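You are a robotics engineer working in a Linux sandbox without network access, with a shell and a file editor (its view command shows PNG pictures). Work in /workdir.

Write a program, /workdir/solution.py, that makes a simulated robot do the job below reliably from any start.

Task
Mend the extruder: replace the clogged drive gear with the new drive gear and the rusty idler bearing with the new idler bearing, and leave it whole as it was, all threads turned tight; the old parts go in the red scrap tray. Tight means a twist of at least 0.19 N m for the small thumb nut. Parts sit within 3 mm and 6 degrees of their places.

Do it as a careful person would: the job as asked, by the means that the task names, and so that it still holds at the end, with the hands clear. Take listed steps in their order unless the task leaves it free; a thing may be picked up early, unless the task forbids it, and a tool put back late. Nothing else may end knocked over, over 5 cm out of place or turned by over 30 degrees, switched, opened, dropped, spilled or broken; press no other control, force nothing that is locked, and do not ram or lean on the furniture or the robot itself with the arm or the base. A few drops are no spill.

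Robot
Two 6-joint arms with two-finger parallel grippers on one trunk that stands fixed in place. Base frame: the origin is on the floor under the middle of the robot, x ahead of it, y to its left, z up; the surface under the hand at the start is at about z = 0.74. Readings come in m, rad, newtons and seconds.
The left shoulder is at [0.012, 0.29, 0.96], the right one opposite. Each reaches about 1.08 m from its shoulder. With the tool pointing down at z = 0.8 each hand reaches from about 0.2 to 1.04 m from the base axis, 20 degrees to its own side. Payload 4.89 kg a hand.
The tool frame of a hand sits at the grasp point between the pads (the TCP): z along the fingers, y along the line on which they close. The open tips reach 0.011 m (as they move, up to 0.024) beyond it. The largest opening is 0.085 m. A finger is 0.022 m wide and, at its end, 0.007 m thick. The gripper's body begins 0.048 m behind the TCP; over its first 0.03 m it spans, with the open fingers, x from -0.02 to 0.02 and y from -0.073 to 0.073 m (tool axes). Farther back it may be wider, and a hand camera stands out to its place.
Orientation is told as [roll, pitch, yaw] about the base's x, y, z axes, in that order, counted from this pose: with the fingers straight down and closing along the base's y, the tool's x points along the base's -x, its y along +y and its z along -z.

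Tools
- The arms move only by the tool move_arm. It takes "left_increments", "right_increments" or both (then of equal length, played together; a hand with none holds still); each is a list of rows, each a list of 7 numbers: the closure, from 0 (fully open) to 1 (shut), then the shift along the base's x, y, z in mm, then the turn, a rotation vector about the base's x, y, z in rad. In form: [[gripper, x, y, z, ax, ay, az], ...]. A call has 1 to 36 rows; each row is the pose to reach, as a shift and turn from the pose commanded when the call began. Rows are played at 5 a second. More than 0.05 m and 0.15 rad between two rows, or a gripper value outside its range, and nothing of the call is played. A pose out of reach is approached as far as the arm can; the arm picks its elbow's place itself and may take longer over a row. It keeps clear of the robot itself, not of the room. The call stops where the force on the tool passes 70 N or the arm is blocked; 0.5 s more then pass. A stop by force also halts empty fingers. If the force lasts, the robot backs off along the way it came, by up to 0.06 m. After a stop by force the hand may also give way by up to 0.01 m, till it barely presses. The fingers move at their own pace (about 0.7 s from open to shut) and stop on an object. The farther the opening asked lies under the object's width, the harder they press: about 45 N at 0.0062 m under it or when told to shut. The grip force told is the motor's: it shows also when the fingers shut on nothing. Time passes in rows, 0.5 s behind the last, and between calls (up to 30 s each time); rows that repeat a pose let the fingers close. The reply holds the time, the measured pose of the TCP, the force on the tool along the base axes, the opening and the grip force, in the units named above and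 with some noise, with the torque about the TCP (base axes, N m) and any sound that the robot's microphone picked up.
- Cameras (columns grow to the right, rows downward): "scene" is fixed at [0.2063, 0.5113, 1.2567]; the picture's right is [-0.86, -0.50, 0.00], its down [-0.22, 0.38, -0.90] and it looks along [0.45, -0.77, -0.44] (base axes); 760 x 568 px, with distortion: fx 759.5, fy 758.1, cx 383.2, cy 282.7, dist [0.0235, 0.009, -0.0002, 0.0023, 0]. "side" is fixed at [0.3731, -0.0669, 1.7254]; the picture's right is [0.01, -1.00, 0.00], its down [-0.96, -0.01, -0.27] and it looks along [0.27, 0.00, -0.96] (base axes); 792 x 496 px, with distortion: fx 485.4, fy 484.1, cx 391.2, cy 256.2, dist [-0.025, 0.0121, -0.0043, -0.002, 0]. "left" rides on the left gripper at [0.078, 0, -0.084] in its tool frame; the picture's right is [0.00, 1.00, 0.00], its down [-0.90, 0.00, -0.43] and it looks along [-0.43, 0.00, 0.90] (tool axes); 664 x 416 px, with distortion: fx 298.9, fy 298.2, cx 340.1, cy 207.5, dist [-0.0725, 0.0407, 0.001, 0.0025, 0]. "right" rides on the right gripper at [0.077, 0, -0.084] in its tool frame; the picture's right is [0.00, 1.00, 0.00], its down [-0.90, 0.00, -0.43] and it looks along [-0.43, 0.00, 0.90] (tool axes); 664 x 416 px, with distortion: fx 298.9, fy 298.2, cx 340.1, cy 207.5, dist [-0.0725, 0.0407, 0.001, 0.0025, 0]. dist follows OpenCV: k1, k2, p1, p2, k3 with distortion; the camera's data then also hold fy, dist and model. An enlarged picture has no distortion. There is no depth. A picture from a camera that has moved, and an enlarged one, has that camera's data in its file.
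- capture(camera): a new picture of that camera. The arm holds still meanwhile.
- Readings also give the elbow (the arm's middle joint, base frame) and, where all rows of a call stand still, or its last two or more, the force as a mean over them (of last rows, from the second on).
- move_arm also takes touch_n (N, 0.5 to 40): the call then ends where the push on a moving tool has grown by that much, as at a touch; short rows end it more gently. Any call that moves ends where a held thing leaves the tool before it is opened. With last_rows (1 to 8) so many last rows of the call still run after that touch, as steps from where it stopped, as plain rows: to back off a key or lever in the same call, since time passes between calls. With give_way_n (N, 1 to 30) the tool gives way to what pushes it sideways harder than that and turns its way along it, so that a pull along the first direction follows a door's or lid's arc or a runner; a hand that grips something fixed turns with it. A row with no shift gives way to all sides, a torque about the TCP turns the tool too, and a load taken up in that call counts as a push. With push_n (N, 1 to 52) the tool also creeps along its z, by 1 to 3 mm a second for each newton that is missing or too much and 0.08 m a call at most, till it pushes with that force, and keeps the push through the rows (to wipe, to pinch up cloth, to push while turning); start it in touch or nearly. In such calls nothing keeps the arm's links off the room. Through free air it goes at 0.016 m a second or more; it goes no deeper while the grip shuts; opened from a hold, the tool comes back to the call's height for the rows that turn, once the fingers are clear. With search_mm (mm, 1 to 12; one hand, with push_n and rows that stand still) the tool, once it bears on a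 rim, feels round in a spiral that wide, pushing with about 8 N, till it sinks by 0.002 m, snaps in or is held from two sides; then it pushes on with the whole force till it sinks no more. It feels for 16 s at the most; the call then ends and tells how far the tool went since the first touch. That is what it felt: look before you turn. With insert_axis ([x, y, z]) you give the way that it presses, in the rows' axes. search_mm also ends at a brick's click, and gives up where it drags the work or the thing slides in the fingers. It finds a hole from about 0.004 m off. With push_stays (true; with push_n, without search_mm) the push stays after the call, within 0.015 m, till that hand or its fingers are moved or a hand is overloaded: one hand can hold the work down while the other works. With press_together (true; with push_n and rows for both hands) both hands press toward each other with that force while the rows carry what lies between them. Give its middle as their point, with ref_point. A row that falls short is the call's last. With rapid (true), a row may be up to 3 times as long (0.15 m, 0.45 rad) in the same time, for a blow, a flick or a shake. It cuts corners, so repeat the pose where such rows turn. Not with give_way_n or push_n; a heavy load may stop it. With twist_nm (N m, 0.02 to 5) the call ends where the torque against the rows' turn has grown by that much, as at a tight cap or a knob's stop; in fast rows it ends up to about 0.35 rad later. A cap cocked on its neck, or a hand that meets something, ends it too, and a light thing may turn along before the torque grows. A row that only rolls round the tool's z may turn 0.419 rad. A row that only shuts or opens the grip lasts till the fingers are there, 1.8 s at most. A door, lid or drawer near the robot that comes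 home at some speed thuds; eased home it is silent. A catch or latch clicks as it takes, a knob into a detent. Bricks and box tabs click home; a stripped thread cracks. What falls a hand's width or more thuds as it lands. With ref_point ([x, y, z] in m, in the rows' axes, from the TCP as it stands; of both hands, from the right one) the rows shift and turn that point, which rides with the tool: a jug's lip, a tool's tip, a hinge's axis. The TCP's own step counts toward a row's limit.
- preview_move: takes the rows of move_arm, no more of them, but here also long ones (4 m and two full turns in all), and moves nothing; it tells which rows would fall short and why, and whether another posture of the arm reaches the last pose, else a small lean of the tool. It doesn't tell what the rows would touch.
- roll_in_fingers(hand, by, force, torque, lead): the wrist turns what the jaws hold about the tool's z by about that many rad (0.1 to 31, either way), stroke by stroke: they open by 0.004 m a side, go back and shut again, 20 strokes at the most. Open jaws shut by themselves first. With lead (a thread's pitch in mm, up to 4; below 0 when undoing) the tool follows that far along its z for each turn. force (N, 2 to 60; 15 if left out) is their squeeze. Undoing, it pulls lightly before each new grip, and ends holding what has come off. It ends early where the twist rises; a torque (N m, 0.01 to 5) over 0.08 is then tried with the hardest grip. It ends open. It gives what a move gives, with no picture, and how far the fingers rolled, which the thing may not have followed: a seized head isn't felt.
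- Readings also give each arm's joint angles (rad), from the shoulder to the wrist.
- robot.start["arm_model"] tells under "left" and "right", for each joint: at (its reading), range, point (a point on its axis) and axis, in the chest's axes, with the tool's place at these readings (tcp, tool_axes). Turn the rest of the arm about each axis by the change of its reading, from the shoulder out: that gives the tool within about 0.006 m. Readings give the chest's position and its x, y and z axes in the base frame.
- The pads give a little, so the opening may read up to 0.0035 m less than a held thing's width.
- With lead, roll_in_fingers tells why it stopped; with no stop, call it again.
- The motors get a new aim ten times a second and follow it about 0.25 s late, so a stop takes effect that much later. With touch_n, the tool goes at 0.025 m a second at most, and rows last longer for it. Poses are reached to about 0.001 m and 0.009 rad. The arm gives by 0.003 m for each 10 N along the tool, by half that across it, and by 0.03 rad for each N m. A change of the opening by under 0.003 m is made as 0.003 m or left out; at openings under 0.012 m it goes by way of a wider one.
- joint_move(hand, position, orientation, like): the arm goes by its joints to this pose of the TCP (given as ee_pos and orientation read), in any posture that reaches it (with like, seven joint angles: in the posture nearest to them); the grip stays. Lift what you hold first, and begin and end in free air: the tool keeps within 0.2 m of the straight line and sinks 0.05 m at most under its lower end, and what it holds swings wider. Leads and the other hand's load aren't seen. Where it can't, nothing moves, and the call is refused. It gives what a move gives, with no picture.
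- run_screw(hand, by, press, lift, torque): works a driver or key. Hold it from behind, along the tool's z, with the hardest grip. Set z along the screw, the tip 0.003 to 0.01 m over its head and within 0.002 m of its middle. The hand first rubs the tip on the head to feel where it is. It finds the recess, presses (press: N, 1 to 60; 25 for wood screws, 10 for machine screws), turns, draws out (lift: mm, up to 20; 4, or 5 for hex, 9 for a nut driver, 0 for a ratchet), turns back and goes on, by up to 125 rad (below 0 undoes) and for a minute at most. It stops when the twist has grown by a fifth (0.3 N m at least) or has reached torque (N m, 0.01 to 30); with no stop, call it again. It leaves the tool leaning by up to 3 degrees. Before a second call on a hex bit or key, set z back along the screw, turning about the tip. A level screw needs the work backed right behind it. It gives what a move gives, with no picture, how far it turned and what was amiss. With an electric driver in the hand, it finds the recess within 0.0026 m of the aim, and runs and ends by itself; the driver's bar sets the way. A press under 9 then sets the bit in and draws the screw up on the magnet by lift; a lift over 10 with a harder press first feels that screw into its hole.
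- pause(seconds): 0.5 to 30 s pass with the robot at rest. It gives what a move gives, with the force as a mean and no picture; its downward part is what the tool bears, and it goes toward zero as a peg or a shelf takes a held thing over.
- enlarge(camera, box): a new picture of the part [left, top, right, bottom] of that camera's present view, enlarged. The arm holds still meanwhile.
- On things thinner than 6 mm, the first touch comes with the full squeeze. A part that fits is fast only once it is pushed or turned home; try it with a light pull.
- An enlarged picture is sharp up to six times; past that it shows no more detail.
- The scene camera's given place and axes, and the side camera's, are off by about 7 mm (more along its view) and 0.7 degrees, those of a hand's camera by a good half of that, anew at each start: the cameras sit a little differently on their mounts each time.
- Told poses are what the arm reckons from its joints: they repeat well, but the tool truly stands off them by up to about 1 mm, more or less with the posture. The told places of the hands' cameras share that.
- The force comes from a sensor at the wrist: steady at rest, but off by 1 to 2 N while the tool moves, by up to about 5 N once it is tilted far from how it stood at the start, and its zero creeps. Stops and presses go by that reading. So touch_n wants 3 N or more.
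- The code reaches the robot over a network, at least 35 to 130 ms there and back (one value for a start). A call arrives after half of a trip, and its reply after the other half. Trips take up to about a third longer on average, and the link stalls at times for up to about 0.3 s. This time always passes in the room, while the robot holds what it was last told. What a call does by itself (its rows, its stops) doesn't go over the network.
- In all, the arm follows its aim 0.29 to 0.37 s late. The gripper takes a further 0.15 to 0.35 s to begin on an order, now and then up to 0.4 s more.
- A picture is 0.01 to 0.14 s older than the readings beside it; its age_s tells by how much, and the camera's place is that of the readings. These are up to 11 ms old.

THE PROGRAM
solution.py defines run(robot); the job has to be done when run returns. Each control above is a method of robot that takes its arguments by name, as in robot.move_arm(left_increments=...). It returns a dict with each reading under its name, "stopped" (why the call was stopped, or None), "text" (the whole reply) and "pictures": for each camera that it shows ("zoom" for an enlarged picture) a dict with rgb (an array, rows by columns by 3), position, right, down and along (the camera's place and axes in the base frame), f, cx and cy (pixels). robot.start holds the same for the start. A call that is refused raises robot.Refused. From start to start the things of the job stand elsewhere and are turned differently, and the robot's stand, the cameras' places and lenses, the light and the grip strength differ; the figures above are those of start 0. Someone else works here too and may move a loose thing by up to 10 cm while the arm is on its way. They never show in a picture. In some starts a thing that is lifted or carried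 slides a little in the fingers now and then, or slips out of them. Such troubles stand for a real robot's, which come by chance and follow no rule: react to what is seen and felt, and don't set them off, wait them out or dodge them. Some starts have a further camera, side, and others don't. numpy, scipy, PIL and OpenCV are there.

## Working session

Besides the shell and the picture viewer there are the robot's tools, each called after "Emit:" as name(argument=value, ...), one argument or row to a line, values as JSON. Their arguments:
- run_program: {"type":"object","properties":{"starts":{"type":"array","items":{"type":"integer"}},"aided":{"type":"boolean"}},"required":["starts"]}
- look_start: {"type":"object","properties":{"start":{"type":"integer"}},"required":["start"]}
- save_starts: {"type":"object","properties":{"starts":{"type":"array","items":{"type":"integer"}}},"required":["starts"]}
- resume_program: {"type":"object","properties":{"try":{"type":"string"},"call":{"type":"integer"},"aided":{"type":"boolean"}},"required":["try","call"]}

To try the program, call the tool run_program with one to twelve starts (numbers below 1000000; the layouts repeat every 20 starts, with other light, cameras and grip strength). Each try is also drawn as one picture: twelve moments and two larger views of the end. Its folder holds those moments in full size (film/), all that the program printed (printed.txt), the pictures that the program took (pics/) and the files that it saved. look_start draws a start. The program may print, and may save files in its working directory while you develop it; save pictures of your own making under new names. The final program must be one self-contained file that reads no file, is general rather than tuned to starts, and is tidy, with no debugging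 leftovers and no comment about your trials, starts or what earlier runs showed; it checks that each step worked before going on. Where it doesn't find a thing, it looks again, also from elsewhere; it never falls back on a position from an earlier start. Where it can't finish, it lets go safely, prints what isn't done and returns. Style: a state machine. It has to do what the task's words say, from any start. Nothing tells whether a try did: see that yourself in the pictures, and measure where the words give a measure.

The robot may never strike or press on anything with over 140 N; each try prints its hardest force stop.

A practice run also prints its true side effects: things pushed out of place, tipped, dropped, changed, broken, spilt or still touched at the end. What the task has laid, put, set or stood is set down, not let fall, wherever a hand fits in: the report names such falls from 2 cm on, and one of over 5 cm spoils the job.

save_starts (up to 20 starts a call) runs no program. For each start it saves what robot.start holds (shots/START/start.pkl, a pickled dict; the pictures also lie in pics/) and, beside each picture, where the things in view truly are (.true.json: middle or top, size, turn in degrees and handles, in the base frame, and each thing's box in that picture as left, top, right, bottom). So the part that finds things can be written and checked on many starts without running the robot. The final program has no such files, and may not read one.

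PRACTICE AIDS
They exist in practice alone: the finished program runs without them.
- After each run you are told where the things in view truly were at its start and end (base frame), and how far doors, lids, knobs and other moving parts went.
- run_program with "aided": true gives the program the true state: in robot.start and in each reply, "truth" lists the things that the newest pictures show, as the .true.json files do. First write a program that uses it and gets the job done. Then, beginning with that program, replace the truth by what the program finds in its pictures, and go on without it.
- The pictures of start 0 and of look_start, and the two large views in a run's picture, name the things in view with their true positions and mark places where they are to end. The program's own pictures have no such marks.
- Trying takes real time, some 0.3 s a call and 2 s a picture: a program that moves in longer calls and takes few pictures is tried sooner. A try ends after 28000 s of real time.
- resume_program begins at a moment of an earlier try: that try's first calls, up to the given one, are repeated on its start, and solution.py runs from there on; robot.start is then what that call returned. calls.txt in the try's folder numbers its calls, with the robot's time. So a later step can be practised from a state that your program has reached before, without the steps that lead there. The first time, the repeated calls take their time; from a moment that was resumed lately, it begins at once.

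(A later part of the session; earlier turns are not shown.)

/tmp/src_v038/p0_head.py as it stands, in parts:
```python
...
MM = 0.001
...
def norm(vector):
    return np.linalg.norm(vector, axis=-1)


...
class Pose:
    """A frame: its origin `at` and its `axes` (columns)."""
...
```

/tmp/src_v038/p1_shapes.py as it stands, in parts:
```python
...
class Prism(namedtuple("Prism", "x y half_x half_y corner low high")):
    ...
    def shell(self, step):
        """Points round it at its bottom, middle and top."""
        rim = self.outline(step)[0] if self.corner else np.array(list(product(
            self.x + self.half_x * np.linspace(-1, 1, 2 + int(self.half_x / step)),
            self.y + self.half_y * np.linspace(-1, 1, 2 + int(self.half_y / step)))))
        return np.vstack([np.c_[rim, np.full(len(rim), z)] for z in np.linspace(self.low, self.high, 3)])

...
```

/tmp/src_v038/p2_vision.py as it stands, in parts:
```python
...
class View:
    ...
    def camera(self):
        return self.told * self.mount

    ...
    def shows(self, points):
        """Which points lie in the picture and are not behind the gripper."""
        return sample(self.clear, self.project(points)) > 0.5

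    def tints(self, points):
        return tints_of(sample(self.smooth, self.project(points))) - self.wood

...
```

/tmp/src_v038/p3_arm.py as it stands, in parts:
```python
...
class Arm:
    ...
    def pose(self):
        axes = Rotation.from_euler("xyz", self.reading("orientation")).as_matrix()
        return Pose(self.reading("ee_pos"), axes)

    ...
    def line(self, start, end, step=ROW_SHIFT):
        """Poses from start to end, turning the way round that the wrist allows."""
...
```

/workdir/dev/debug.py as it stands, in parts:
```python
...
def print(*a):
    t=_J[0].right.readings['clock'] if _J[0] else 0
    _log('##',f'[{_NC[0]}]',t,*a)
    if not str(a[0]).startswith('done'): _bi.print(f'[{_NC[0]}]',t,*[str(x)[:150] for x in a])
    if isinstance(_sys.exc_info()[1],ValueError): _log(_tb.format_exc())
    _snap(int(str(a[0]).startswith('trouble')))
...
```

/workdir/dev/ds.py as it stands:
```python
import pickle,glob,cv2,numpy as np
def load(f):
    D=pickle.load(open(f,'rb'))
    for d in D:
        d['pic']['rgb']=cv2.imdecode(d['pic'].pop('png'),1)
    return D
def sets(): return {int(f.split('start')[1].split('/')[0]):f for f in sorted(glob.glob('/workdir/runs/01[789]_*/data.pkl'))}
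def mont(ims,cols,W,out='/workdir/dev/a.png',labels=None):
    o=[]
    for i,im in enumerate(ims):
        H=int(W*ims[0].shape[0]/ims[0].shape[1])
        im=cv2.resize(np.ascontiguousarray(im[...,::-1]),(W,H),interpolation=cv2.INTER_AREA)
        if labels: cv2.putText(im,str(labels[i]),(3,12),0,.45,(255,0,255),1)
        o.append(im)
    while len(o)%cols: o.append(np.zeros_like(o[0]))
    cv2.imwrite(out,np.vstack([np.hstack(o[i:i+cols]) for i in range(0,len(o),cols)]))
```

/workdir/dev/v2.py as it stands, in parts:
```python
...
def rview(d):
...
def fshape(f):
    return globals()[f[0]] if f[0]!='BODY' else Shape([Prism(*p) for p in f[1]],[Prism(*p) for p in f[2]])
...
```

```bash
cd /workdir; sed -n 430,846p src/p5_job.py
```

```text
        merit, choice, enough = -1.0, None, 10 * MM
        for arm, grip in sorted(product(arms, part.grips(self.ground(arms[0], part.middle))), key=cost):
            price = cost((arm, grip))
            if enough - price > merit and arm.can_turn_to(grip.pose.yaw, part.middle):
                hand = hand_points(grip.width + 12 * MM)
                way = np.vstack([grip.pose.backed(back)(hand[hand[:, 2] < 0.13]) for back in (0.0, 0.02, 0.04)])
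                sight = np.linspace(part.middle, grip.pose.backed(0.06)(arm.camera.at), 30)[3:]
                room = min(enough, self.room(way, part, way[:, 2].min() - MM).min(),
                           max(self.room(sight, part).min(), 0.0) + 3 * MM)
                if room - price > merit:
                    merit, choice = room - price, (arm, grip)
        if not choice:
            raise Trouble(f"there is no way to grip the {part.name}")
        return choice

    def close_on(self, arm, part, pose, width):
        """Come in round the part and grip it."""
        if arm.feel(pose, step=3 * MM) and norm(arm.aim.at - pose.at) > 2.5 * MM:
            raise Trouble(f"the fingers met something on their way to the {part.name}")
        arm.set_fingers(0.0)
        if abs(arm.opening - width) > 2.5 * MM:
            part.pose, part.mounted, part.lost = self.placed(part) or part.pose, False, True
            raise Trouble(f"the fingers did not close on the {part.name}")

    def pick(self, part, goal):
        """Pick up a loose part, looking from above and again from close by, and tell with which arm.

        One that was not made out for sure counts as lost if the fingers do not get it.
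        """
        def above(grip):
            return grip.pose.backed(max(0.05, arm.table + self.TRAVEL - grip.pose.at[2]))

        arms = sorted(self.arms, key=lambda arm: apart(arm.base, part.middle)
                      - arm.reaches(part.middle) * (2 + arm.reaches(goal)))
        arm, grip = self.best_grip(arms, part, 0.0)
        self.failed_grips.append((arm, grip.pose))
        self.go(arm, above(grip), grip.width + 20 * MM)
        self.measure_part(arm, part, 14 * MM)
        self.measure_neighbours(arm, part)
        self.failed_grips.pop()
        _, grip = self.best_grip([arm], part, arm.aim.yaw)
        self.failed_grips.append((arm, grip.pose))
        if arm.aim.angle_to(grip.pose) > 0.1:
            self.go(arm, above(grip), grip.width + 20 * MM)
        arm.move(grip.pose.backed(30 * MM), width=grip.width + 12 * MM, careful=True)
        part.lost = self.measure_part(arm, part, 4 * MM) < self.SURE_FIT
        grip = min(part.grips(self.ground(arm, part.middle)),
                   key=lambda new: norm(new.pose.at - grip.pose.at) + 0.03 * new.pose.angle_to(grip.pose))
        if arm.aim.angle_to(grip.pose) > 0.2:
            raise Trouble(f"the {part.name} has turned over")
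        self.close_on(arm, part, grip.pose, grip.width)
        arm.hold(part, swung(grip.pose, [grip.slant, 0, 0]) * grip.pose.inverse() * part.pose, grip.width)
        perched, part.pose, part.lost = part.middle[2] > arm.table + 0.035, None, False
        if perched or grip.pose.tilt > 0.2:
            arm.move(arm.aim.raised(45 * MM) if perched else arm.aim.backed(45 * MM), settle=False, careful=True)
        self.failed_grips.clear()
        return arm

    @staticmethod
    def handy(arm):
        """Whether the held part is upright in the fingers, and about as deep as is usual."""
        lift = -arm.grip.at[2] - finger_length(arm.bite)
        return arm.grip.tilt < 0.25 and abs(lift - arm.held.lift) < 5.5 * MM

    def fetch(self, part, goal, upright=True):
        """Get the part into a hand that reaches the goal, and tell which."""
        for _ in range(10):
            arm = next((arm for arm in self.arms if arm.held is part), None)
            if not arm:
                self.pick(part, goal)
            elif arm.reaches(goal) and (self.handy(arm) or not upright):
                return arm
            elif part is self.cover and arm.grip.tilt > 1.0:
                self.hand_over(arm)
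            else:
                self.park_part(arm)
        raise Trouble(f"cannot get the {part.name} upright")

    def hand_over(self, giver):
        """Pass the cover to the other hand, which takes it a quarter turn nearer to upright."""
        cover, taker = self.cover, self.other(giver)
        offer, take = (Pose([0.47, 0.0, TABLE + 0.17], turn([-arm.sign * np.pi / 4, 0, 0])) for arm in (giver, taker))

        def choose(offers):
            held = giver.grip.inverse()
            pairs = [(offer, hold) for offer in offers for hold in cover.holds
                     if hold.pose.tilt < held.tilt - 1.0 and abs(hold.pose.at[0] - held.at[0]) > 37 * MM
                     and take.angle_to(offer * giver.grip * hold.pose) < 0.6]
            if not pairs:
                raise Trouble("the other hand has no room on the cover")
            return pairs[0]

        offer, hold = choose([offer, offer * HALF_TURN])
        self.go(giver, offer)
        self.travel(taker, (giver.pose * giver.grip * hold.pose).backed(0.07), hold.width + 16 * MM)
        if not (self.measure_plate(taker, giver) if giver.bite < cover.width else self.measure_grip(giver)):
            raise Trouble("cannot make out how the cover sits in the fingers")
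        _, hold = choose([offer])
        grip = giver.pose * giver.grip * hold.pose
        taker.move(grip.backed(0.04), grip, careful=True)
        taker.set_fingers(0.0)
        if abs(taker.opening - hold.width) > 2.5 * MM:
            raise Trouble("the other hand did not get hold of the cover")
        giver.held = None
        taker.hold(cover, taker.aim * hold.pose.inverse(), hold.width)
        giver.set_fingers(giver.bite + 16 * MM)
        giver.move(giver.aim.backed(0.08), settle=False)

    def let_go(self, arm, spare=8 * MM, lost=False):
        part, arm.held = arm.held, None
        part.pose, part.mounted, part.lost = arm.pose * arm.grip, False, lost
        arm.set_fingers(arm.bite + spare)

    def lowered(self, arm, spot):
        """The hand's pose, turned as the spot is, that sets its part down there."""
        hand = Pose(ORIGIN.at, spot.axes)
        lowest = at_height(hand(arm.grip(arm.held.centre)), hand(arm.points())[:, 2].min())
        return Pose(at_height(spot.at, self.ground(arm, at_height(spot.at, TABLE + 0.02))) - lowest, hand.axes)

    def set_down(self, arm, spot):
        self.go(arm, self.lowered(arm, spot).raised(0.045))
        self.measure_grip(arm)
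        pose, doubt = self.lowered(arm, spot), 8 * MM + 0.4 * arm.held.shape.solids[0].half_x
        arm.move(pose.raised(doubt + 8 * MM), settle=False)
        if not arm.feel(pose.raised(-doubt), step=2 * MM) or arm.aim.at[2] > pose.at[2] + doubt:
            raise Trouble(f"the {arm.held.name} did not come to rest where it should")
        self.let_go(arm)
        arm.move(arm.aim.backed(30 * MM), settle=False)

    def park_part(self, arm):
        """Set the held part down, tipped toward upright, on free table well in from the edge and near the extruder."""
        room = self.room(self.spots + 6 * MM * UP) - arm.held.shape.solids[0].half_x
        merits = (10 * np.minimum(room, 0.065) + 10 * np.minimum(self.inland, 0.13)
                  - apart(self.spots, self.body.pose.at + [-0.12, -0.06, 0]))
        merits[~(arm.reaches(self.spots) & self.worker.reaches(self.spots))] = -9
        pitch = arm.held.righting(arm.grip)
        yaws = arm.sign * np.array([1.2, 0.7]) if pitch > 0.6 else arm.aim.yaw + np.array([0, 1, -1, 2, -2]) * np.pi / 4
        for point, yaw in product(self.spots[np.argsort(-merits)[:90:3]], yaws):
            spot = Pose.level(point, yaw, pitch)
            if arm.can_turn_to(yaw, point) and self.room(self.lowered(arm, spot)(arm.points())).min() > 0.02:
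                return self.set_down(arm, spot)
        raise Trouble(f"there is no room to set the {arm.held.name} down")

    # ---- working on the extruder ---------------------------------------------

    def draw_off(self, arm, part, drag, wiggles=0):
        """Draw the gripped part up off its peg, with too light a pull to lift the extruder.

        Where it takes more than `drag` it is turned to and fro, so many times at most.  False if it holds out.
        """
        arm.play([arm.aim] * 3)
        start, unloaded, standing = arm.aim, arm.force[2], self.placed(part)
        arm.hold(part, standing, part.width)
        step, easy = 1.2 * MM, 0
        while easy < 3:
            arm.play([arm.aim.raised(step)] * 3)
            step, easy = 2 * MM, easy + 1
            if unloaded - arm.force[2] > drag:
                if not wiggles:
                    arm.held = None
                    arm.move(Pose(at_height(start.at, arm.pose.at[2]), start.axes), settle=False)
                    return False
                axis, swing = Pose(standing.at), 0.11 * (-1) ** wiggles
                middle = arm.aim.raised(min(0.0, self.PULL - unloaded + arm.force[2]) * arm.GIVE)
                sides = [axis.nudged(np.r_[0, 0, 0, yaw * UP]) * axis.inverse() * middle for yaw in (swing, -swing)]
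                arm.play([middle] + ([sides[0]] * 2 + [sides[1]] * 2) * 3 + [middle] * 3)
                step, easy, wiggles = (self.PULL - unloaded + arm.force[2]) * arm.GIVE, 0, wiggles - 1
        clear = start.raised(arm.table + part.entry + 5 * MM - standing.at[2])
        if clear.at[2] > arm.aim.at[2] and arm.feel(clear, 2.5 * MM, 6.0):
            raise Trouble(f"the {part.name} jams on its peg")
        part.mounted, part.pose = False, None
        return True

    def put_on(self, part):
        """Fetch the part, lead it down its peg as far as the fingers can, let go, and tell the arm."""
        arm = self.fetch(part, self.body.pose.at)
        self.visit(arm, part, aside=0.07 * (part is self.cover))
        if not self.measure_grip(arm) or not self.handy(arm):
            raise Trouble(f"the {part.name} sits badly in the fingers")
        yaw = arm.aim.yaw + arm.grip.yaw
        if part is self.cover:
            yaw = self.body.pose.yaw + np.pi * np.round((yaw - self.body.pose.yaw) / np.pi)
            depth = DECK_TOP - 4 * MM
        elif part in self.nuts:
            depth = COVER_TOP + self.THREAD + 0.5 * MM
        else:
            depth = max(part.seat.at[2], FITTING_TOP + MM + arm.grip.at[2] + finger_length(part.width))

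        def over(height):
            return Pose.level(self.body.pose(at_height(part.seat.at, height)), yaw) * arm.grip.inverse()

        def foot():
            return self.body.pose.inverse()(arm.pose(arm.grip.at))[2]

        arm.move(over(STUD_TOP + 4 * MM))
        if part.entry < STUD_TOP:
            arm.move(over(part.entry + 4 * MM), careful=True)
        if arm.feel(over(min(depth, part.entry - part.catch - MM))) and foot() > part.entry - part.catch:
            arm.push(9, 3, search_mm=2.5)
            if foot() > part.entry - part.catch:
                raise Trouble(f"the {part.name} did not go onto its peg")
        if part is self.cover and foot() > DECK_TOP + 3 * MM:
            arm.push(12, 18)
        part.rise = foot() - part.seat.at[2]
        self.let_go(arm, 6 * MM)
        part.mounted = True
        return arm

    def press_home(self, arm, part):
        """Press on the part's top with the finger tips, one each side of its middle."""
        self.visit(arm, part, 12.5 * MM)
        outward = np.sign(part.seat.at[0]) * 3 * MM
        top = Pose.level(self.body.pose(part.seat([outward, 0, part.height + finger_length(0)])), self.axis_yaw(arm))
        arm.move(top.raised(part.rise + 6 * MM), careful=True)
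        arm.feel(top.raised(-4 * MM), step=2 * MM)
        part.rise = arm.pose.at[2] - top.at[2]
        for force in (12 if part.rise < 1 * MM or part is self.cover else 36, 50):
            part.rise = arm.push(force, 18).at[2] - top.at[2]
            if part.rise < 1 * MM:
                break
        if abs(part.rise) > 1.5 * MM:
            part.mounted, part.lost = False, True
            raise Trouble(f"the {part.name} is not in its seat")
        part.rise = 0.0

    def wrist_end(self, arm, nut, end):
        """The hand's pose on a mounted nut, with the wrist at one end of its range."""
        foot = self.placed(nut).at
        return nut.upright_grip(foot, arm.middle_yaw(foot) + end * arm.WRIST_RANGE)

    def wind_to(self, arm, pose):
        """With the fingers open, roll the wrist round to this pose."""
        middle = arm.middle_yaw(pose.at)
        angle = wrap(pose.yaw - middle) - wrap(arm.aim.yaw - middle)
        rows = arm.roll(arm.aim, angle)
        arm.play(rows + arm.line(rows[-1], pose))

    def grip_nut(self, arm, nut, end):
        self.wind_to(arm, self.wrist_end(arm, nut, end).raised(0.025))
        self.close_on(arm, nut, self.wrist_end(arm, nut, end), nut.width)

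    def tighten(self, arm, nut):
        """Turn in small steps till the twist is enough; False if the nut still runs freely."""
        arm.play([arm.aim] * 2, nut.width + 8 * MM)
        zero = arm.reading("torque")[2]
        arm.set_fingers(0.0)
        twists = []
        for _ in range(16):
            arm.play([arm.aim.nudged(np.r_[0, 0, 0, -0.05 * UP])] * 2)
            twists.append(arm.reading("torque")[2] - zero)
            if min(twists[-2:]) > self.TIGHT - 0.04 and twists[-1] > self.TIGHT:
                break
        arm.set_fingers(nut.width + 8 * MM)
        tight = np.mean(twists[-2:]) > self.TIGHT_ENOUGH
        if not tight:
            self.wind_to(arm, self.wrist_end(arm, nut, 1))
        return tight

    def scrapped(self, part):
        return part.pose and not part.mounted and (
            SCRAP_TRAY.edges[0].side_distance(self.scrap.pose.inverse()(part.middle)) < -9 * MM)

    # ---- the states ----------------------------------------------------------

    def survey(self):
        for arm in self.arms:
            arm.move(Pose(at_height(arm.aim.at, max(arm.aim.at[2], TABLE + self.OVER_LEAFLET)), arm.aim.axes),
                     settle=False)
        views = []
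        for arm, pose, _ in reversed(list(islice(self.outlooks(), 3))):
            views.append(self.overlook(arm, pose))
            arm.wood = views[-1].wood = wood_tint(views[-1])
        self.spots, self.inland = table_top(views)

    def calibrate(self, arm):
        """Learn how the camera sits from views round the extruder, and the table's height from a touch."""
        shape, matches = self.body_shape(with_parts=True), []
        for yaw, offset in ((0.0, [0.0, -0.03, 0.26]), (-1.6, [0.02, 0.0, 0.16]),
                            (0.0, [0.02, 0.04, 0.16]), (1.6, [0.02, 0.0, 0.16])):
            guess = Pose.level(at_height(self.body.pose.at, arm.table), self.body.pose.yaw)
            self.go(arm, Pose.level(guess.at, -arm.sign * yaw) * Pose(offset), arm.WIDEST)
            view = arm.look(guess(padded(self.body.hull, 10 * MM)))
            rough = self.locate_body(view, shape, guess, 0.025, 0.04)
            fit = refine([view], shape, rough.pose, [0.01, 0.01, 0.01, 0.02, 0.02, 0.05])
            self.confirm(self.body, Fit(guess, fit.quality))
            matches.append(match(view, shape, fit.pose, 0.4 * MM))

        def solve(pose, rise):
            mount = arm.mount
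            for tolerance in (20 * MM, 3 * MM, 0.5 * MM, 0.3 * MM):
                pose, mount = adjust(matches, pose, mount, [0.1, 0.1, rise, 0, 0, 0.1] + [0.008] * 3 + [0.015] * 3,
                                     tolerance)
            if max(np.median(np.abs(misfit(found, pose, mount))) for found in matches) > 0.45 * MM:
                raise Trouble("the views of the extruder do not agree")
            return pose, mount

        pose, _ = solve(guess, 1 * MM)
        top = Pose.level(pose([0, 0, COVER_TOP + finger_length(0)]), arm.aim.yaw)
        arm.move(top.raised(0.04), width=0.0, settle=False)
        arm.move(top.raised(12 * MM), settle=False)
        if not arm.feel(top.raised(-12 * MM)):
            raise Trouble("the fingers did not find the cover")
        table = arm.pose.at[2] - finger_length(0) - COVER_TOP
        arm.move(arm.aim.raised(0.05), settle=False)
        self.body.pose, arm.mount = solve(Pose(at_height(pose.at, table), pose.axes), 0)
        arm.table = table

    def take_nut_off(self, nut):
        if nut.mounted:
            arm = self.worker
            self.visit(arm, nut, nut.width + 10 * MM)
            self.grip_nut(arm, nut, -1)
            undone = nut.rise
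            while True:
                arm.play(arm.roll(arm.aim, self.SWEEP, self.LEAD))
                undone += self.LEAD
                nut.rise = min(undone, self.THREAD)
                if undone > self.THREAD + 0.5 * MM and self.draw_off(arm, nut, 2.5):
                    break
                if undone > self.THREAD + 4 * MM:
                    raise Trouble(f"the {nut.name} does not come off")
                back = [arm.aim] + arm.roll(arm.aim, -self.SWEEP)
                arm.play(back + back[-1:], [nut.width + 8 * MM] * len(back) + [0.0])
            self.park_part(arm)

    def take_cover_off(self):
        arm, cover = self.worker, self.cover
        if cover.mounted:
            self.visit(arm, cover, cover.width + 12 * MM)
            grip = cover.upright_grip(self.placed(cover).at, self.axis_yaw(arm))
            arm.move(grip.raised(0.02), settle=False, careful=True)
            self.close_on(arm, cover, grip, cover.width)
            if not self.draw_off(arm, cover, 6.0):
                raise Trouble("the cover does not come off")
            self.park_part(arm)

    def tell_ends(self):
        """The extruder looks alike from both ends while it is closed; now the old parts tell them apart."""
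        arm = self.worker
        self.visit(arm, self.cover, 0.04)
        view = arm.look(self.body.pose(self.cover.seat(self.cover.hull)))
        merits = [sum(refine([view], part.shape, pose * part.seat, [MM, MM, 0, 0, 0, 0], 0.5 * MM).quality
                      for part in (self.old_gear, self.old_bearing))
                  for pose in (self.body.pose, self.body.pose * HALF_TURN)]
        if abs(merits[0] - merits[1]) < 0.2:
            raise Trouble("cannot tell the old gear from the old bearing")
        if merits[1] > merits[0]:
            self.body.pose = self.body.pose * HALF_TURN
            for nut in self.nuts:
                nut.seat = Pose(HALF_TURN(nut.seat.at))
        self.ends_known = True

    def scrap_part(self, part):
        if part.mounted:
            arm = self.worker
            self.visit(arm, part, part.width + 8 * MM)
            yaw = self.axis_yaw(arm)
            outward = 7 * MM * np.sign(part.seat.at[0]) * np.cos(yaw - self.body.pose.yaw)
            grip = part.upright_grip(self.placed(part).at, yaw, outward).raised(MM - part.lift)
            grip = grip.raised(max(0.0, DECK_TOP + 2 * MM - part.seat.at[2] - part.rise))
            arm.move(grip.raised(0.022), careful=True)
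            self.close_on(arm, part, grip, part.width)
            if not self.draw_off(arm, part, 2.5, wiggles=40):
                raise Trouble(f"the {part.name} does not come off")
        if not self.scrapped(part):
            arm = self.fetch(part, self.scrap.pose.at, upright=False)
            self.measure_tray(arm)
            spots = self.scrap.pose([[x * MM, 0, 10 * MM] for x in (-22, 22)])
            self.set_down(arm, Pose(spots[self.room(spots, self.scrap).argmax()]))

    def fit_part(self, part):
        self.press_home(self.worker if part.mounted else self.put_on(part), part)

    def put_nut_on(self, nut):
        arm = self.worker if nut.mounted else self.put_on(nut)
        met = nut.rise < 0.3 * MM
        self.measure_nut(arm, nut)
        self.grip_nut(arm, nut, 1)
        tight = False
        for _ in range(int(nut.rise / self.LEAD) + 4):
            tight = met and self.tighten(arm, nut)
            if tight:
                break
            drop = min(self.LEAD, nut.rise)
            nut.rise -= drop
            met = arm.play([arm.aim] + arm.roll(arm.aim, -self.SWEEP, -drop), nut.width - 3 * MM, twist_nm=0.1)
            arm.set_fingers(nut.width + 8 * MM)
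            self.wind_to(arm, self.wrist_end(arm, nut, 1))
        self.measure_nut(arm, nut)
        if nut.rise > 1.2 * MM:
            raise Trouble(f"the {nut.name} does not go down onto the cover")
        if not (tight or met):
            nut.pose, nut.mounted = nut.pose * nut.flip, False
            raise Trouble(f"the {nut.name} takes no thread, so it has to be turned over")
        if not tight:
            raise Trouble(f"the {nut.name} does not come tight")
        nut.rise = 0.0

    def measure_nut(self, arm, nut):
        self.visit(arm, nut, nut.width + 10 * MM)
        self.look_at_peg(arm, nut)
        if nut.lost:
            raise Trouble(f"the {nut.name} is not on its stud")

    def inspect_scrap(self):
        for part in (self.old_gear, self.old_bearing):
            self.scrap_part(part)
            arm = max(self.arms, key=lambda arm: -apart(arm.base, self.scrap.pose.at))
            self.measure_tray(arm)
            self.measure_part(arm, part, 10 * MM)
            if not self.scrapped(part):
                raise Trouble(f"the {part.name} is not in the scrap tray")


def run(robot):
    Job(robot).run()
```

```bash
cd /workdir; cat dev/debug.py; ls runs | tail -15; ls runs/038_start330 | head; ls runs/038_start330/pics | head -5; df -h . | tail -1
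```

```text
# ======================= development instrumentation =======================
import pickle as _pk, time as _tm, traceback as _tb, builtins as _bi, sys as _sys, base64 as _b64, zlib as _zl
_LOG=open('log.txt','w'); _DATA=[]; _T={}; _J=[None]; _T0=_tm.time(); _NC=[0]; _SN={}; _RESUME=None
np.set_printoptions(suppress=True,linewidth=250)
def _log(*a): _bi.print(*a,file=_LOG,flush=True)
def _enc(v): return ('POSE',v.at,v.axes) if isinstance(v,Pose) else ('THING',v.name) if isinstance(v,Thing) else v
def _dec(v,j): return v if not(isinstance(v,tuple) and isinstance(v[0],str)) else Pose(v[1],v[2]) if v[0]=='POSE' else [t for t in j.things if t.name==v[1]][0]
def _snap(trouble):
    j=_J[0]
    g=lambda o,ks:{k:_enc(getattr(o,k)) for k in ks.split() if hasattr(o,k)}
    _SN[_NC[0]]=_pk.dumps(dict(call=_NC[0],things=[g(t,'pose lost mounted rise seat') for t in j.things],arms=[g(a,'base aim width camera mount table wood held grip bite') for a in j.arms],job=dict(g(j,'spots inland ends_known state'),attempts=j.attempts+trouble),readings={k:v for k,v in j.right.readings.items() if k not in('pictures','truth')}))
    _pk.dump(_SN,open('snaps.pkl','wb'))
def print(*a):
    t=_J[0].right.readings['clock'] if _J[0] else 0
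    _log('##',f'[{_NC[0]}]',t,*a)
    if not str(a[0]).startswith('done'): _bi.print(f'[{_NC[0]}]',t,*[str(x)[:150] for x in a])
    if isinstance(_sys.exc_info()[1],ValueError): _log(_tb.format_exc())
    _snap(int(str(a[0]).startswith('trouble')))
def _r(x,k=1,n=1): return np.round(np.asarray(x,float)*k,n).tolist()
class _Rob:
    def __init__(s,r): s._r=r; s.start=r.start; s.Refused=r.Refused
    def __getattr__(s,name):
        def f(**k):
            _NC[0]+=1
            o=getattr(s._r,name)(**k); t=o.get('truth') or []
            for x in (t['things'] if isinstance(t,dict) else t): _T[x['name']]=x
            s.last=o
            if name in('capture','enlarge'):
                p=dict(list(o['pictures'].values())[0]); p['png']=cv2.imencode('.png',p.pop('rgb'))[1]; j=_J[0]
                a=getattr(j,k['camera'],None) if j else None
                if isinstance(a,Arm):
                    _DATA.append(dict(call=_NC[0],hand=a.side,pic=p,pos=a.pose.at,R=a.pose.axes@np.diag([-1.,1,-1]),opening=a.opening,mount=(a.mount.at,a.mount.axes),camera=(a.camera.at,a.camera.axes),table=a.table,wood=a.wood,truth=list(t['things'] if isinstance(t,dict) else t),held=a.held and a.held.name,grip=a.grip and (a.grip.at,a.grip.axes),fits=[]))
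                _log(f'[{_NC[0]}] pic #{len(_DATA)-1}',name,k.get('box'))
            return o
        return f
def _where():
    return '<'.join([f.name for f in _tb.extract_stack()[::-1] if not f.name.startswith(('_','<')) and f.name not in('f','run','best','search','attempt','play')][:3])
_play=Arm.play
def _play2(s,poses,widths=None,**k):
    try: return _play(s,poses,widths,**k)
    finally:
        o=s.robot.__dict__.get('last',{})
        extra=' | '.join(l for l in o.get('text','').split('chest axes')[-1].split('\n')[1:] if l and not l.startswith('stopped'))[:200]
        _log(f'[{_NC[0]}]',s.readings['clock'],s.side[0],_where(),len(poses),k or '','p',_r(s.pose.at,1000),'e',_r(s.pose.at-poses[-1].at,1000),'o',_r(s.reading('orientation'),1,3),'F',_r(s.force),'Tz',s.reading('torque')[2],'w',_r(s.opening,1000),s.readings[s.side+'_finger_force'],(o.get('stopped') or '')[:110],extra)
Arm.play=_play2
_refine=refine
def _refine2(views,shape,pose,doubt,reach=1.2*MM):
    f=_refine(views,shape,pose,doubt,reach)
    nm={id(v):k for k,v in globals().items() if isinstance(v,Shape)}.get(id(shape),'BODY')
    _log('    fit',_where(),nm,'q',round(f.quality,2),_r(f.pose.at,1000,2),'rpy',_r(Rotation.from_matrix(f.pose.axes).as_euler('xyz',degrees=True)))
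    if _DATA: _DATA[-1]['fits'].append((nm,[tuple(map(float,p)) for p in shape.edges],[tuple(map(float,p)) for p in shape.solids],f.pose.at,f.pose.axes,f.quality,_where()))
    return f
refine=_refine2
def _script(j): j.run()
def run(robot):
    try:
        r=_Rob(robot)
        if _RESUME:
            sn=_pk.loads(_zl.decompress(_b64.b64decode(_RESUME))); _NC[0]=sn['call']
            r.start={**sn['readings'],'pictures':{},**{k:v for k,v in robot.start.items() if k!='pictures'}}
            r.start['pictures']={}
        j=_J[0]=Job(r)
        if _RESUME:
            for o,d in zip([*j.things,*j.arms,j],[*sn['things'],*sn['arms'],sn['job']]):
                for k,v in d.items(): setattr(o,k,_dec(v,j))
        _script(j)
    except Exception:
        _log(_tb.format_exc()); _bi.print(_tb.format_exc()[-700:])
    finally:
        _pk.dump(_DATA,open('data.pkl','wb')); _bi.print('real',round(_tm.time()-_T0),'cpu',round(_tm.process_time()),'pics',len(_DATA))
035_start306
036_start306
037_start306
038_start321
038_start322
038_start323
038_start324
038_start325
038_start326
038_start327
038_start328
038_start329
038_start330
038_start331
038_start332
calls.txt
data.pkl
film
film.png
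log.txt
pics
printed.txt
snaps.pkl
solution.py
000_left.json
000_left.png
000_right.json
000_right.png
000_scene.json
/dev/vda        252G  7.2G   75G   9% /
```

```bash
cd /workdir; cat dev/v2.py; ls runs | cut -d_ -f1 | sort | uniq -c | tr '\n' ' '; ls dev
```

```text
exec(open('/workdir/dev/v1.py').read())
def rview(d):
    told=camera_pose(d['pic']); hand=told*Pose(*d['camera']).inverse()
    bl=[hand(p.shell(8*MM)) for p in finger_solids(d['opening'])]
    if d['held']:
        sh=NUT if 'nut' in d['held'] else COVER if 'cover' in d['held'] else GEAR if 'gear' in d['held'] else BEARING
        if not (d['fits'] and 'measure_grip' in d['fits'][0][6]): bl+=[hand(Pose(*d['grip'])(p.shell(8*MM))) for p in sh.solids]
    if d['fits'] and 'measure_grip' in d['fits'][0][6]:
        return View(d['pic'],Pose(*d['camera']),Pose(*d['mount']),[p.shell(8*MM) for p in finger_solids(d['opening'])])
    return View(d['pic'],told,Pose(*d['mount']),bl,0. if d.get('wood') is None else d['wood'])
def fshape(f):
    return globals()[f[0]] if f[0]!='BODY' else Shape([Prism(*p) for p in f[1]],[Prism(*p) for p in f[2]])
def show(items,cols=2,W=900,gamma=0.6,k=-1):
    ims=[];lab=[];C={}
    for run,i in items:
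        D=C.get(run) or C.setdefault(run,load(glob.glob(f'/workdir/runs/{run}*/data.pkl')[0])); d=D[i]; v=rview(d)
        if d['fits']: f=max(d['fits'],key=lambda f:f[5]); ims.append(draw(v,fshape(f),Pose(f[3],f[4]),gamma=gamma)); lab.append(f'{run} #{i} {f[0]} {f[5]:.2f}')
        else: ims.append(d['pic']['rgb']); lab.append(f'{run} #{i}')
    mont(ims,cols,W,labels=lab)
if __name__=='__main__' and len(sys.argv)>2:
    a=sys.argv[3:]; show([(x.split(':')[0],int(i)) for x in a for i in x.split(':')[1].split(',')],int(sys.argv[1]),int(sys.argv[2]))
      1 002       1 003       1 004       1 005       1 006       1 007       1 008       1 009       1 010       1 011       1 012       1 013       1 014       4 017      12 018       6 019       1 020       1 021      12 022       1 023       6 024       6 025       1 026       6 027       1 028       1 029       6 030       1 031       1 032       1 033      12 034       1 035       1 036       1 037      12 038 a.png
base.py
bundle.py
c1.py
cal.pkl
cases.pkl
d209.pkl
debug.py
drop.py
ds.py
e1.py
e2.py
e3.py
e4.py
e5.py
e6.py
e7.py
e8.py
ed.py
f1.py
f2.py
f3.py
g1.py
g2.py
kin.py
lg.py
lg.sh
m20.pkl
m_left.png
m_right.png
m_scene.png
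m_side.png
mont.py
names.py
ortho.py
p4_job_old.py
q1.py
q2.py
q3.py
q4.py
q5.py
rows.pkl
rs.py
sol_v1.py
src_v2
stop.py
t1.py
t10.py
t11.py
t2.py
t3.py
t4.py
t5.py
t6.py
t7.py
t8.py
t9.py
turn.py
tw.py
v1.py
v2.py
x1.py
```

```bash
cd /workdir; cat dev/v1.py | head -30; cat > dev/h1.py <<'E'
import sys; _a=sys.argv; sys.argv=sys.argv[:1]
exec(open('/workdir/dev/v2.py').read())
import pickle
rows=[]
for f in sorted(glob.glob('/workdir/runs/03[048]*/data.pkl')+glob.glob('/workdir/runs/02[2-9]*/data.pkl')):
    try: D=load(f)
    except Exception as e: continue
    for i,d in enumerate(D):
        fs=[x for x in d['fits'] if x[0] in('GEAR','BEARING','NUT') and 'measure_grip' not in x[6] and 'tell_ends' not in x[6]]
        if not fs: continue
        x=max(fs,key=lambda f:f[5])
        if x[5]<0.45: continue
        v=rview(d); sh=fshape(x); pose=Pose(x[3],x[4])
        s=sh.solids[0]
        pts=np.vstack([s.shell(2*MM)*[k,k,1] for k in(0.4,0.6,0.8)])
        pts=pose(pts); pts=pts[v.shows(pts)]
        if len(pts)<5: continue
        t=np.median(v.tints(pts),axis=0)
        rows.append((f.split('/')[-2],i,x[0],x[5],x[6],pose.at,pose.tilt,t,norm(pose.at-v.camera.at)))
pickle.dump(rows,open('/tmp/tints.pkl','wb')); print(len(rows))
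E
time python3 dev/h1.py
```

```text
import sys; sys.path.insert(0,'/workdir/dev')
from ds import *
for f in ('p0_head','p1_shapes','p2_vision'): exec(open(f'/workdir/src/{f}.py').read())
FLIP=np.diag([-1.,1,-1])
def mkview(d,mount=None): return View(d['pic'],camera_pose(d['pic']),mount or Pose([0,0,0]),[Pose(d['pos'],d['R']@FLIP)(p.shell(8*MM)) for p in finger_solids(d['opening'])])
def tpose(d,name):
    t=d['truth'][name]; return Pose.level([*t['centre'][:2],t['foot_top_z'][0]],np.radians(t['yaw']))
def draw(v,shape,pose,up=2,gamma=0.75):
    im=cv2.resize((255*(v.rgb/255)**gamma).astype(np.uint8),None,fx=up,fy=up,interpolation=cv2.INTER_CUBIC)
    m=match(v,shape,pose,0.3*MM); e=np.abs(misfit(m,pose,v.mount)); px=v.project(pose(m.points))
    for p,ee,s in zip(px,e,m.strength):
        c=(0,255,0) if ee<max(.25*MM,.8*m.scale) and s>.5 else (255,0,255)
        cv2.circle(im,tuple(np.round(((p+.5)*up-.5)*16).astype(int).tolist()),20,c,-1,cv2.LINE_AA,4)
    return im
def ortho(v,pose,z,hx,hy,res):
    X,Y=np.meshgrid(np.arange(-hx,hx,res)+res/2,-np.arange(-hy,hy,res)-res/2)
    uv=v.project(pose(np.dstack([X,Y,0*X+z]))).astype(np.float32)
    return np.clip(cv2.remap(v.rgb,uv[...,0],uv[...,1],cv2.INTER_CUBIC),0,255).astype(np.uint8)
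def old(f,h='right',mount=None):
    from base import rot
    o=pickle.load(open('/workdir/runs/'+f+'.pkl','rb'))
    return mkview(dict(pic=list(o['pictures'].values())[0],pos=o[h+'_ee_pos'],R=rot(o[h+'_orientation']),opening=o[h+'_opening']),mount)
1278
real	0m43.650s
user	0m41.460s
sys	0m1.580s
```

```bash
cd /workdir; cat > dev/h2.py <<'E'
import pickle,numpy as np,cv2
rows=pickle.load(open('/tmp/tints.pkl','rb'))
im=np.full((700,1500,3),255,np.uint8)
for k,nm in enumerate(('GEAR','BEARING','NUT')):
    ox=k*500
    for g in np.arange(-1.5,2.1,.5):
        y=int(400-g*190); cv2.line(im,(ox,y),(ox+490,y),(200,200,200)); cv2.putText(im,f'{g:.1f}',(ox,y),0,.4,(0,0,0))
    for g in np.arange(-1,1.1,.5):
        x=int(ox+250+g*230); cv2.line(im,(x,0),(x,700),(200,200,200)); cv2.putText(im,f'{g:.1f}',(x,690),0,.4,(0,0,0))
    cv2.putText(im,nm,(ox+200,20),0,.7,(0,0,0))
    for r in rows:
        if r[2]!=nm: continue
        c=(0,150,0) if r[3]>.72 else (255,0,0) if r[3]>.6 else (0,0,255)
        cv2.circle(im,(int(ox+250+r[7][0]*230),int(400-r[7][1]*190)),3,c,-1 if r[8]>.25 else 1)
cv2.imwrite('/workdir/dev/a.png',im)
E
python3 dev/h2.py
```

```text
(no output)
```

View /workdir/dev/a.png

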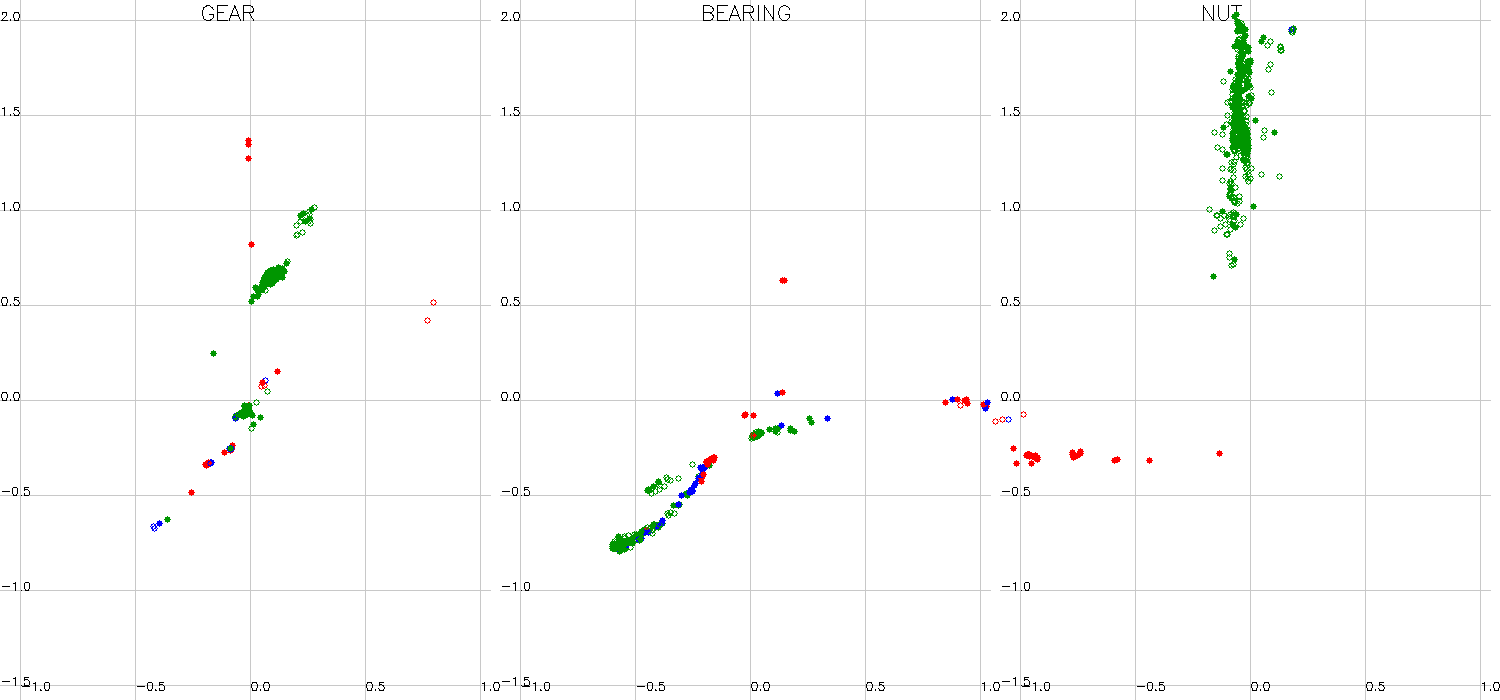

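```bash
cd /workdir; python3 - <<'E'
import pickle,numpy as np
rows=pickle.load(open('/tmp/tints.pkl','rb'))
for r in rows:
    y=r[7][1]
    if r[3]>.55 and ((r[2]=='GEAR' and (0.1<y<0.5 or y<-0.2)) or (r[2]=='BEARING' and y>0.0) or (r[2]=='NUT' and y<0.68)) or (r[2]=='GEAR' and r[6]>0.5 and r[6]<2.6 and r[3]>.66):
        print(r[0],r[1],r[2],round(r[3],2),r[4][:40],np.round(r[5]*1000),round(r[6],2),np.round(r[7],2),round(r[8],2))
E
```

```text
024_start203 33 BEARING 0.62 make_out<spot<find [ 588. -242.  752.] 1.5 [ 0.12  0.04 -0.59] 0.55
024_start203 47 BEARING 0.61 make_out<spot<find [ 606. -254.  715.] 1.24 [ 0.88  0.   -1.24] 0.4
024_start203 105 BEARING 0.58 make_out<spot<find [ 588. -227.  753.] 1.5 [ 0.14  0.04 -0.7 ] 0.54
025_start206 39 GEAR 0.96 make_out<spot<find [540. -52. 752.] 1.58 [ 0.04 -0.09 -0.88] 0.33
025_start206 43 GEAR 0.6 make_out<measure_part<pick [796.  73. 748.] 1.58 [0.77 0.42 4.1 ] 0.25
025_start206 48 GEAR 0.62 make_out<measure_part<pick [812.  93. 747.] 1.29 [0.07 0.1  4.78] 0.25
027_start210 61 NUT 0.9 fits<surest<make_out [ 348. -130.  738.] 0.0 [-0.16  0.65  0.39] 0.57
027_start300 37 GEAR 0.57 fallen_fits<fits<surest [561. -46. 807.] 1.16 [-0.18 -0.33 -0.95] 0.26
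027_start300 64 GEAR 0.57 fallen_fits<fits<surest [525. 493. 756.] 1.57 [-0.08 -0.24 -0.47] 0.74
027_start300 67 GEAR 0.55 fallen_fits<fits<surest [572. -56. 803.] 1.25 [-0.18 -0.34 -1.02] 0.26
027_start300 84 GEAR 0.57 fallen_fits<fits<surest [555. 458. 789.] 1.62 [-0.09 -0.25 -1.46] 0.69
027_start300 132 GEAR 0.64 fallen_fits<fits<surest [562. -34. 802.] 1.05 [-0.17 -0.33 -1.12] 0.19
027_start300 133 GEAR 0.61 fits<surest<make_out [556. -38. 811.] 0.98 [-0.17 -0.33 -1.13] 0.14
027_start300 134 GEAR 0.61 fallen_fits<fits<surest [562. -34. 802.] 1.03 [-0.17 -0.33 -1.12] 0.19
027_start300 146 GEAR 0.63 fallen_fits<fits<surest [554. 476. 772.] 1.59 [-0.08 -0.25 -1.56] 0.71
027_start300 147 GEAR 0.67 fallen_fits<fits<surest [541. 481. 769.] 1.61 [-0.09 -0.25 -1.59] 0.72
027_start300 157 GEAR 0.61 fallen_fits<fits<surest [554. 492. 759.] 1.61 [-0.09 -0.26 -1.55] 0.73
027_start300 158 GEAR 0.77 fallen_fits<fits<surest [555. 470. 779.] 1.64 [-0.08 -0.25 -1.5 ] 0.7
029_start300 1 GEAR 0.86 fallen_fits<fits<fits [ 591. -143.  748.] 1.57 [-0.02 -0.07 -0.89] 0.51
029_start300 2 GEAR 0.86 fits<fits<surest [ 590. -143.  749.] 1.57 [-0.02 -0.06 -1.02] 0.24
029_start300 5 GEAR 0.78 fallen_fits<fits<fits [ 549. -189.  749.] 1.57 [-0.   -0.03 -0.83] 0.51
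029_start300 6 GEAR 0.86 fits<fits<surest [ 560. -181.  749.] 1.57 [ 0.03 -0.02 -1.32] 0.25
029_start300 7 GEAR 0.77 fits<fits<surest [ 560. -181.  749.] 1.57 [ 0.07  0.05 -1.29] 0.16
030_start303 39 GEAR 0.78 fallen_fits<fits<fits [ 675. -290.  753.] 1.57 [ 0.01 -0.13 -0.95] 0.58
030_start303 79 GEAR 0.95 fallen_fits<fits<fits [ 675. -290.  753.] 1.57 [ 0.01 -0.15 -0.85] 0.24
034_start309 40 BEARING 0.56 fallen_fits<fits<fits [ 616. -204.  739.] 1.29 [ 0.9   0.   -1.32] 0.54
034_start317 9 GEAR 0.6 best_above_ground<fits<fits [711. -15. 757.] 0.0 [-0.25 -0.49 -0.28] 0.53
034_start318 6 GEAR 0.9 best_above_ground<fits<fits [752. 141. 738.] 0.0 [-0.16  0.24  0.43] 0.6
038_start321 8 GEAR 0.77 fallen_fits<fits<fits [572.  44. 753.] 0.33 [-0.36 -0.63 -0.62] 0.5
038_start321 46 GEAR 0.7 fallen_fits<fits<fits [570.  47. 748.] 0.38 [-0.42 -0.67 -0.25] 0.24
038_start321 48 GEAR 0.66 best_above_ground<fits<fits [566.  44. 743.] 0.0 [-0.17 -0.34 -0.28] 0.16
038_start330 8 GEAR 0.68 best_above_ground<fits<fits [511. -22. 759.] 0.0 [-0.4  -0.65 -0.56] 0.48
038_start330 412 GEAR 0.66 fallen_fits<fits<fits [508. -24. 750.] 0.36 [-0.42 -0.67 -0.53] 0.25
```

```bash
cd /workdir; grep -n "##" runs/038_start325/log.txt | cut -c1-100 | head -14; grep -E "draw_off|close_on<(grip_nut|scrap|take_cover)|set_fingers<close_on|hover" runs/038_start325/log.txt | grep -v fit | awk '{print $1,$2,$4,$5,$(NF-9),$(NF-8),$(NF-7),$(NF-6),$(NF-5),$(NF-4)}' | head -50 | cut -c1-130
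```

```text
11:## [10] 13.1 done: look over the table
16:## [12] 14.7 done: find the leaflet, whose drawings look like the parts
119:## [26] 31.8 done: find the extruder, the trays and the new parts
145:## [39] 68.3 done: calibrate the left camera
171:## [52] 94.7 done: calibrate the right camera
206:## [83] 184.3 done: take the first thumb nut off
241:## [114] 276.1 done: take the second thumb nut off
263:## [130] 307.2 done: take the cover off
273:## [133] 309.7 done: tell the gear's end from the bearing's
365:## [222] 534.3 trouble at 'scrap the clogged gear': the clogged gear does not come off
392:## [243] 569.0 done: scrap the clogged gear
463:## [308] 724.3 done: scrap the rusty bearing
494:## [329] 768.3 done: fit the new gear
525:## [350] 811.9 done: fit the new bearing
[56] 103.4 feel<close_on<grip_nut 9 -2.154] F [0.2, 0.4, 0.5] Tz
[57] 104.9 set_fingers<close_on<grip_nut 1 -2.154] F [0.7, -0.5, 0.6] Tz
[73] 168.7 draw_off<take_nut_off 3 -3.131] F [0.3, 0.0, 0.0] Tz
[74] 170.0 draw_off<take_nut_off 3 -3.131] F [0.3, 0.2, -0.1] Tz
[75] 171.3 draw_off<take_nut_off 3 -3.131] F [0.1, 0.0, -0.2] Tz
[76] 172.7 draw_off<take_nut_off 3 -3.131] F [0.0, 0.2, -0.6] Tz
[77] 174.2 feel<draw_off<take_nut_off 4 -3.131] F [0.2, 0.2, -0.3] Tz
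[87] 194.7 feel<close_on<grip_nut 9 -2.079] F [0.4, 0.2, 0.1] Tz
[88] 196.0 set_fingers<close_on<grip_nut 1 -2.08] F [1.4, -0.4, 0.4] Tz
[104] 259.4 draw_off<take_nut_off 3 -3.058] F [0.1, 0.0, -0.0] Tz
[105] 260.8 draw_off<take_nut_off 3 -3.058] F [-0.1, 0.1, -0.1] Tz
[106] 262.1 draw_off<take_nut_off 3 -3.058] F [-0.0, 0.1, -0.2] Tz
[107] 263.5 draw_off<take_nut_off 3 -3.058] F [-0.0, -0.1, -0.4] Tz
[108] 265.0 feel<draw_off<take_nut_off 4 -3.058] F [0.2, 0.1, 0.2] Tz
[118] 285.1 feel<close_on<take_cover_off 7 1.272] F [0.2, 0.6, 0.4] Tz
[119] 286.5 set_fingers<close_on<take_cover_off 1 1.272] F [1.5, -0.0, 0.4] Tz
[120] 287.8 draw_off<take_cover_off 3 1.272] F [2.5, -0.3, 0.4] Tz
[121] 289.1 draw_off<take_cover_off 3 1.272] F [2.5, -0.9, -0.9] Tz
[122] 290.4 draw_off<take_cover_off 3 1.272] F [0.6, -0.1, -0.5] Tz
[123] 291.8 draw_off<take_cover_off 3 1.272] F [0.2, 0.2, -0.2] Tz
[124] 295.9 feel<draw_off<take_cover_off 17 1.272] F [0.1, 0.4, -0.7] Tz
[137] 317.6 feel<close_on<scrap_part 8 1.272] F [0.1, 0.4, 0.4] Tz
[138] 319.0 set_fingers<close_on<scrap_part 1 1.272] F [1.6, -0.1, 0.7] Tz
[139] 320.4 draw_off<scrap_part 3 1.272] F [1.7, -2.2, 2.6] Tz
[140] 321.7 draw_off<scrap_part 3 1.274] F [2.3, -2.0, 0.5] Tz
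[141] 323.0 draw_off<scrap_part 3 1.274] F [2.6, -1.5, -1.1] Tz
[142] 326.9 draw_off<scrap_part 16 1.28] F [3.3, -0.4, -0.1] Tz
[143] 328.3 draw_off<scrap_part 3 1.278] F [0.9, -0.1, -0.6] Tz
[144] 332.2 draw_off<scrap_part 16 1.278] F [3.0, -0.3, 0.2] Tz
[145] 333.5 draw_off<scrap_part 3 1.281] F [1.3, 0.2, -0.3] Tz
[146] 337.4 draw_off<scrap_part 16 1.279] F [2.1, -1.5, -0.3] Tz
[147] 338.8 draw_off<scrap_part 3 1.278] F [0.6, 0.1, -0.5] Tz
[148] 342.7 draw_off<scrap_part 16 1.277] F [3.2, -0.6, -1.1] Tz
[149] 344.0 draw_off<scrap_part 3 1.277] F [3.0, -0.8, -1.0] Tz
[150] 348.2 draw_off<scrap_part 16 1.272] F [3.7, 0.2, -0.1] Tz
[151] 349.5 draw_off<scrap_part 3 1.272] F [3.2, -1.9, -1.0] Tz
[152] 353.4 draw_off<scrap_part 16 1.276] F [3.1, -1.3, -0.2] Tz
[153] 354.8 draw_off<scrap_part 3 1.276] F [1.5, -0.6, -0.5] Tz
[154] 358.7 draw_off<scrap_part 16 1.278] F [2.7, -1.4, -0.2] Tz
[155] 360.0 draw_off<scrap_part 3 1.277] F [0.9, -0.4, -0.4] Tz
[156] 363.9 draw_off<scrap_part 16 1.274] F [2.0, -0.7, -0.2] Tz
[157] 365.3 draw_off<scrap_part 3 1.274] F [0.5, -0.3, -0.5] Tz
[158] 369.2 draw_off<scrap_part 16 1.278] F [3.4, 0.2, -0.5] Tz
[159] 370.5 draw_off<scrap_part 3 1.276] F [1.3, 0.3, -0.5] Tz
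[160] 374.5 draw_off<scrap_part 16 1.274] F [2.6, -0.2, -0.3] Tz
[161] 375.8 draw_off<scrap_part 3 1.274] F [1.3, 0.0, -0.6] Tz
[162] 379.7 draw_off<scrap_part 16 1.276] F [3.0, 0.0, -0.2] Tz
[163] 381.1 draw_off<scrap_part 3 1.274] F [1.1, -0.1, -0.5] Tz
[164] 385.0 draw_off<scrap_part 16 1.276] F [3.1, 0.1, -0.7] Tz
[165] 386.3 draw_off<scrap_part 3 1.277] F [1.6, -0.0, -0.8] Tz
```

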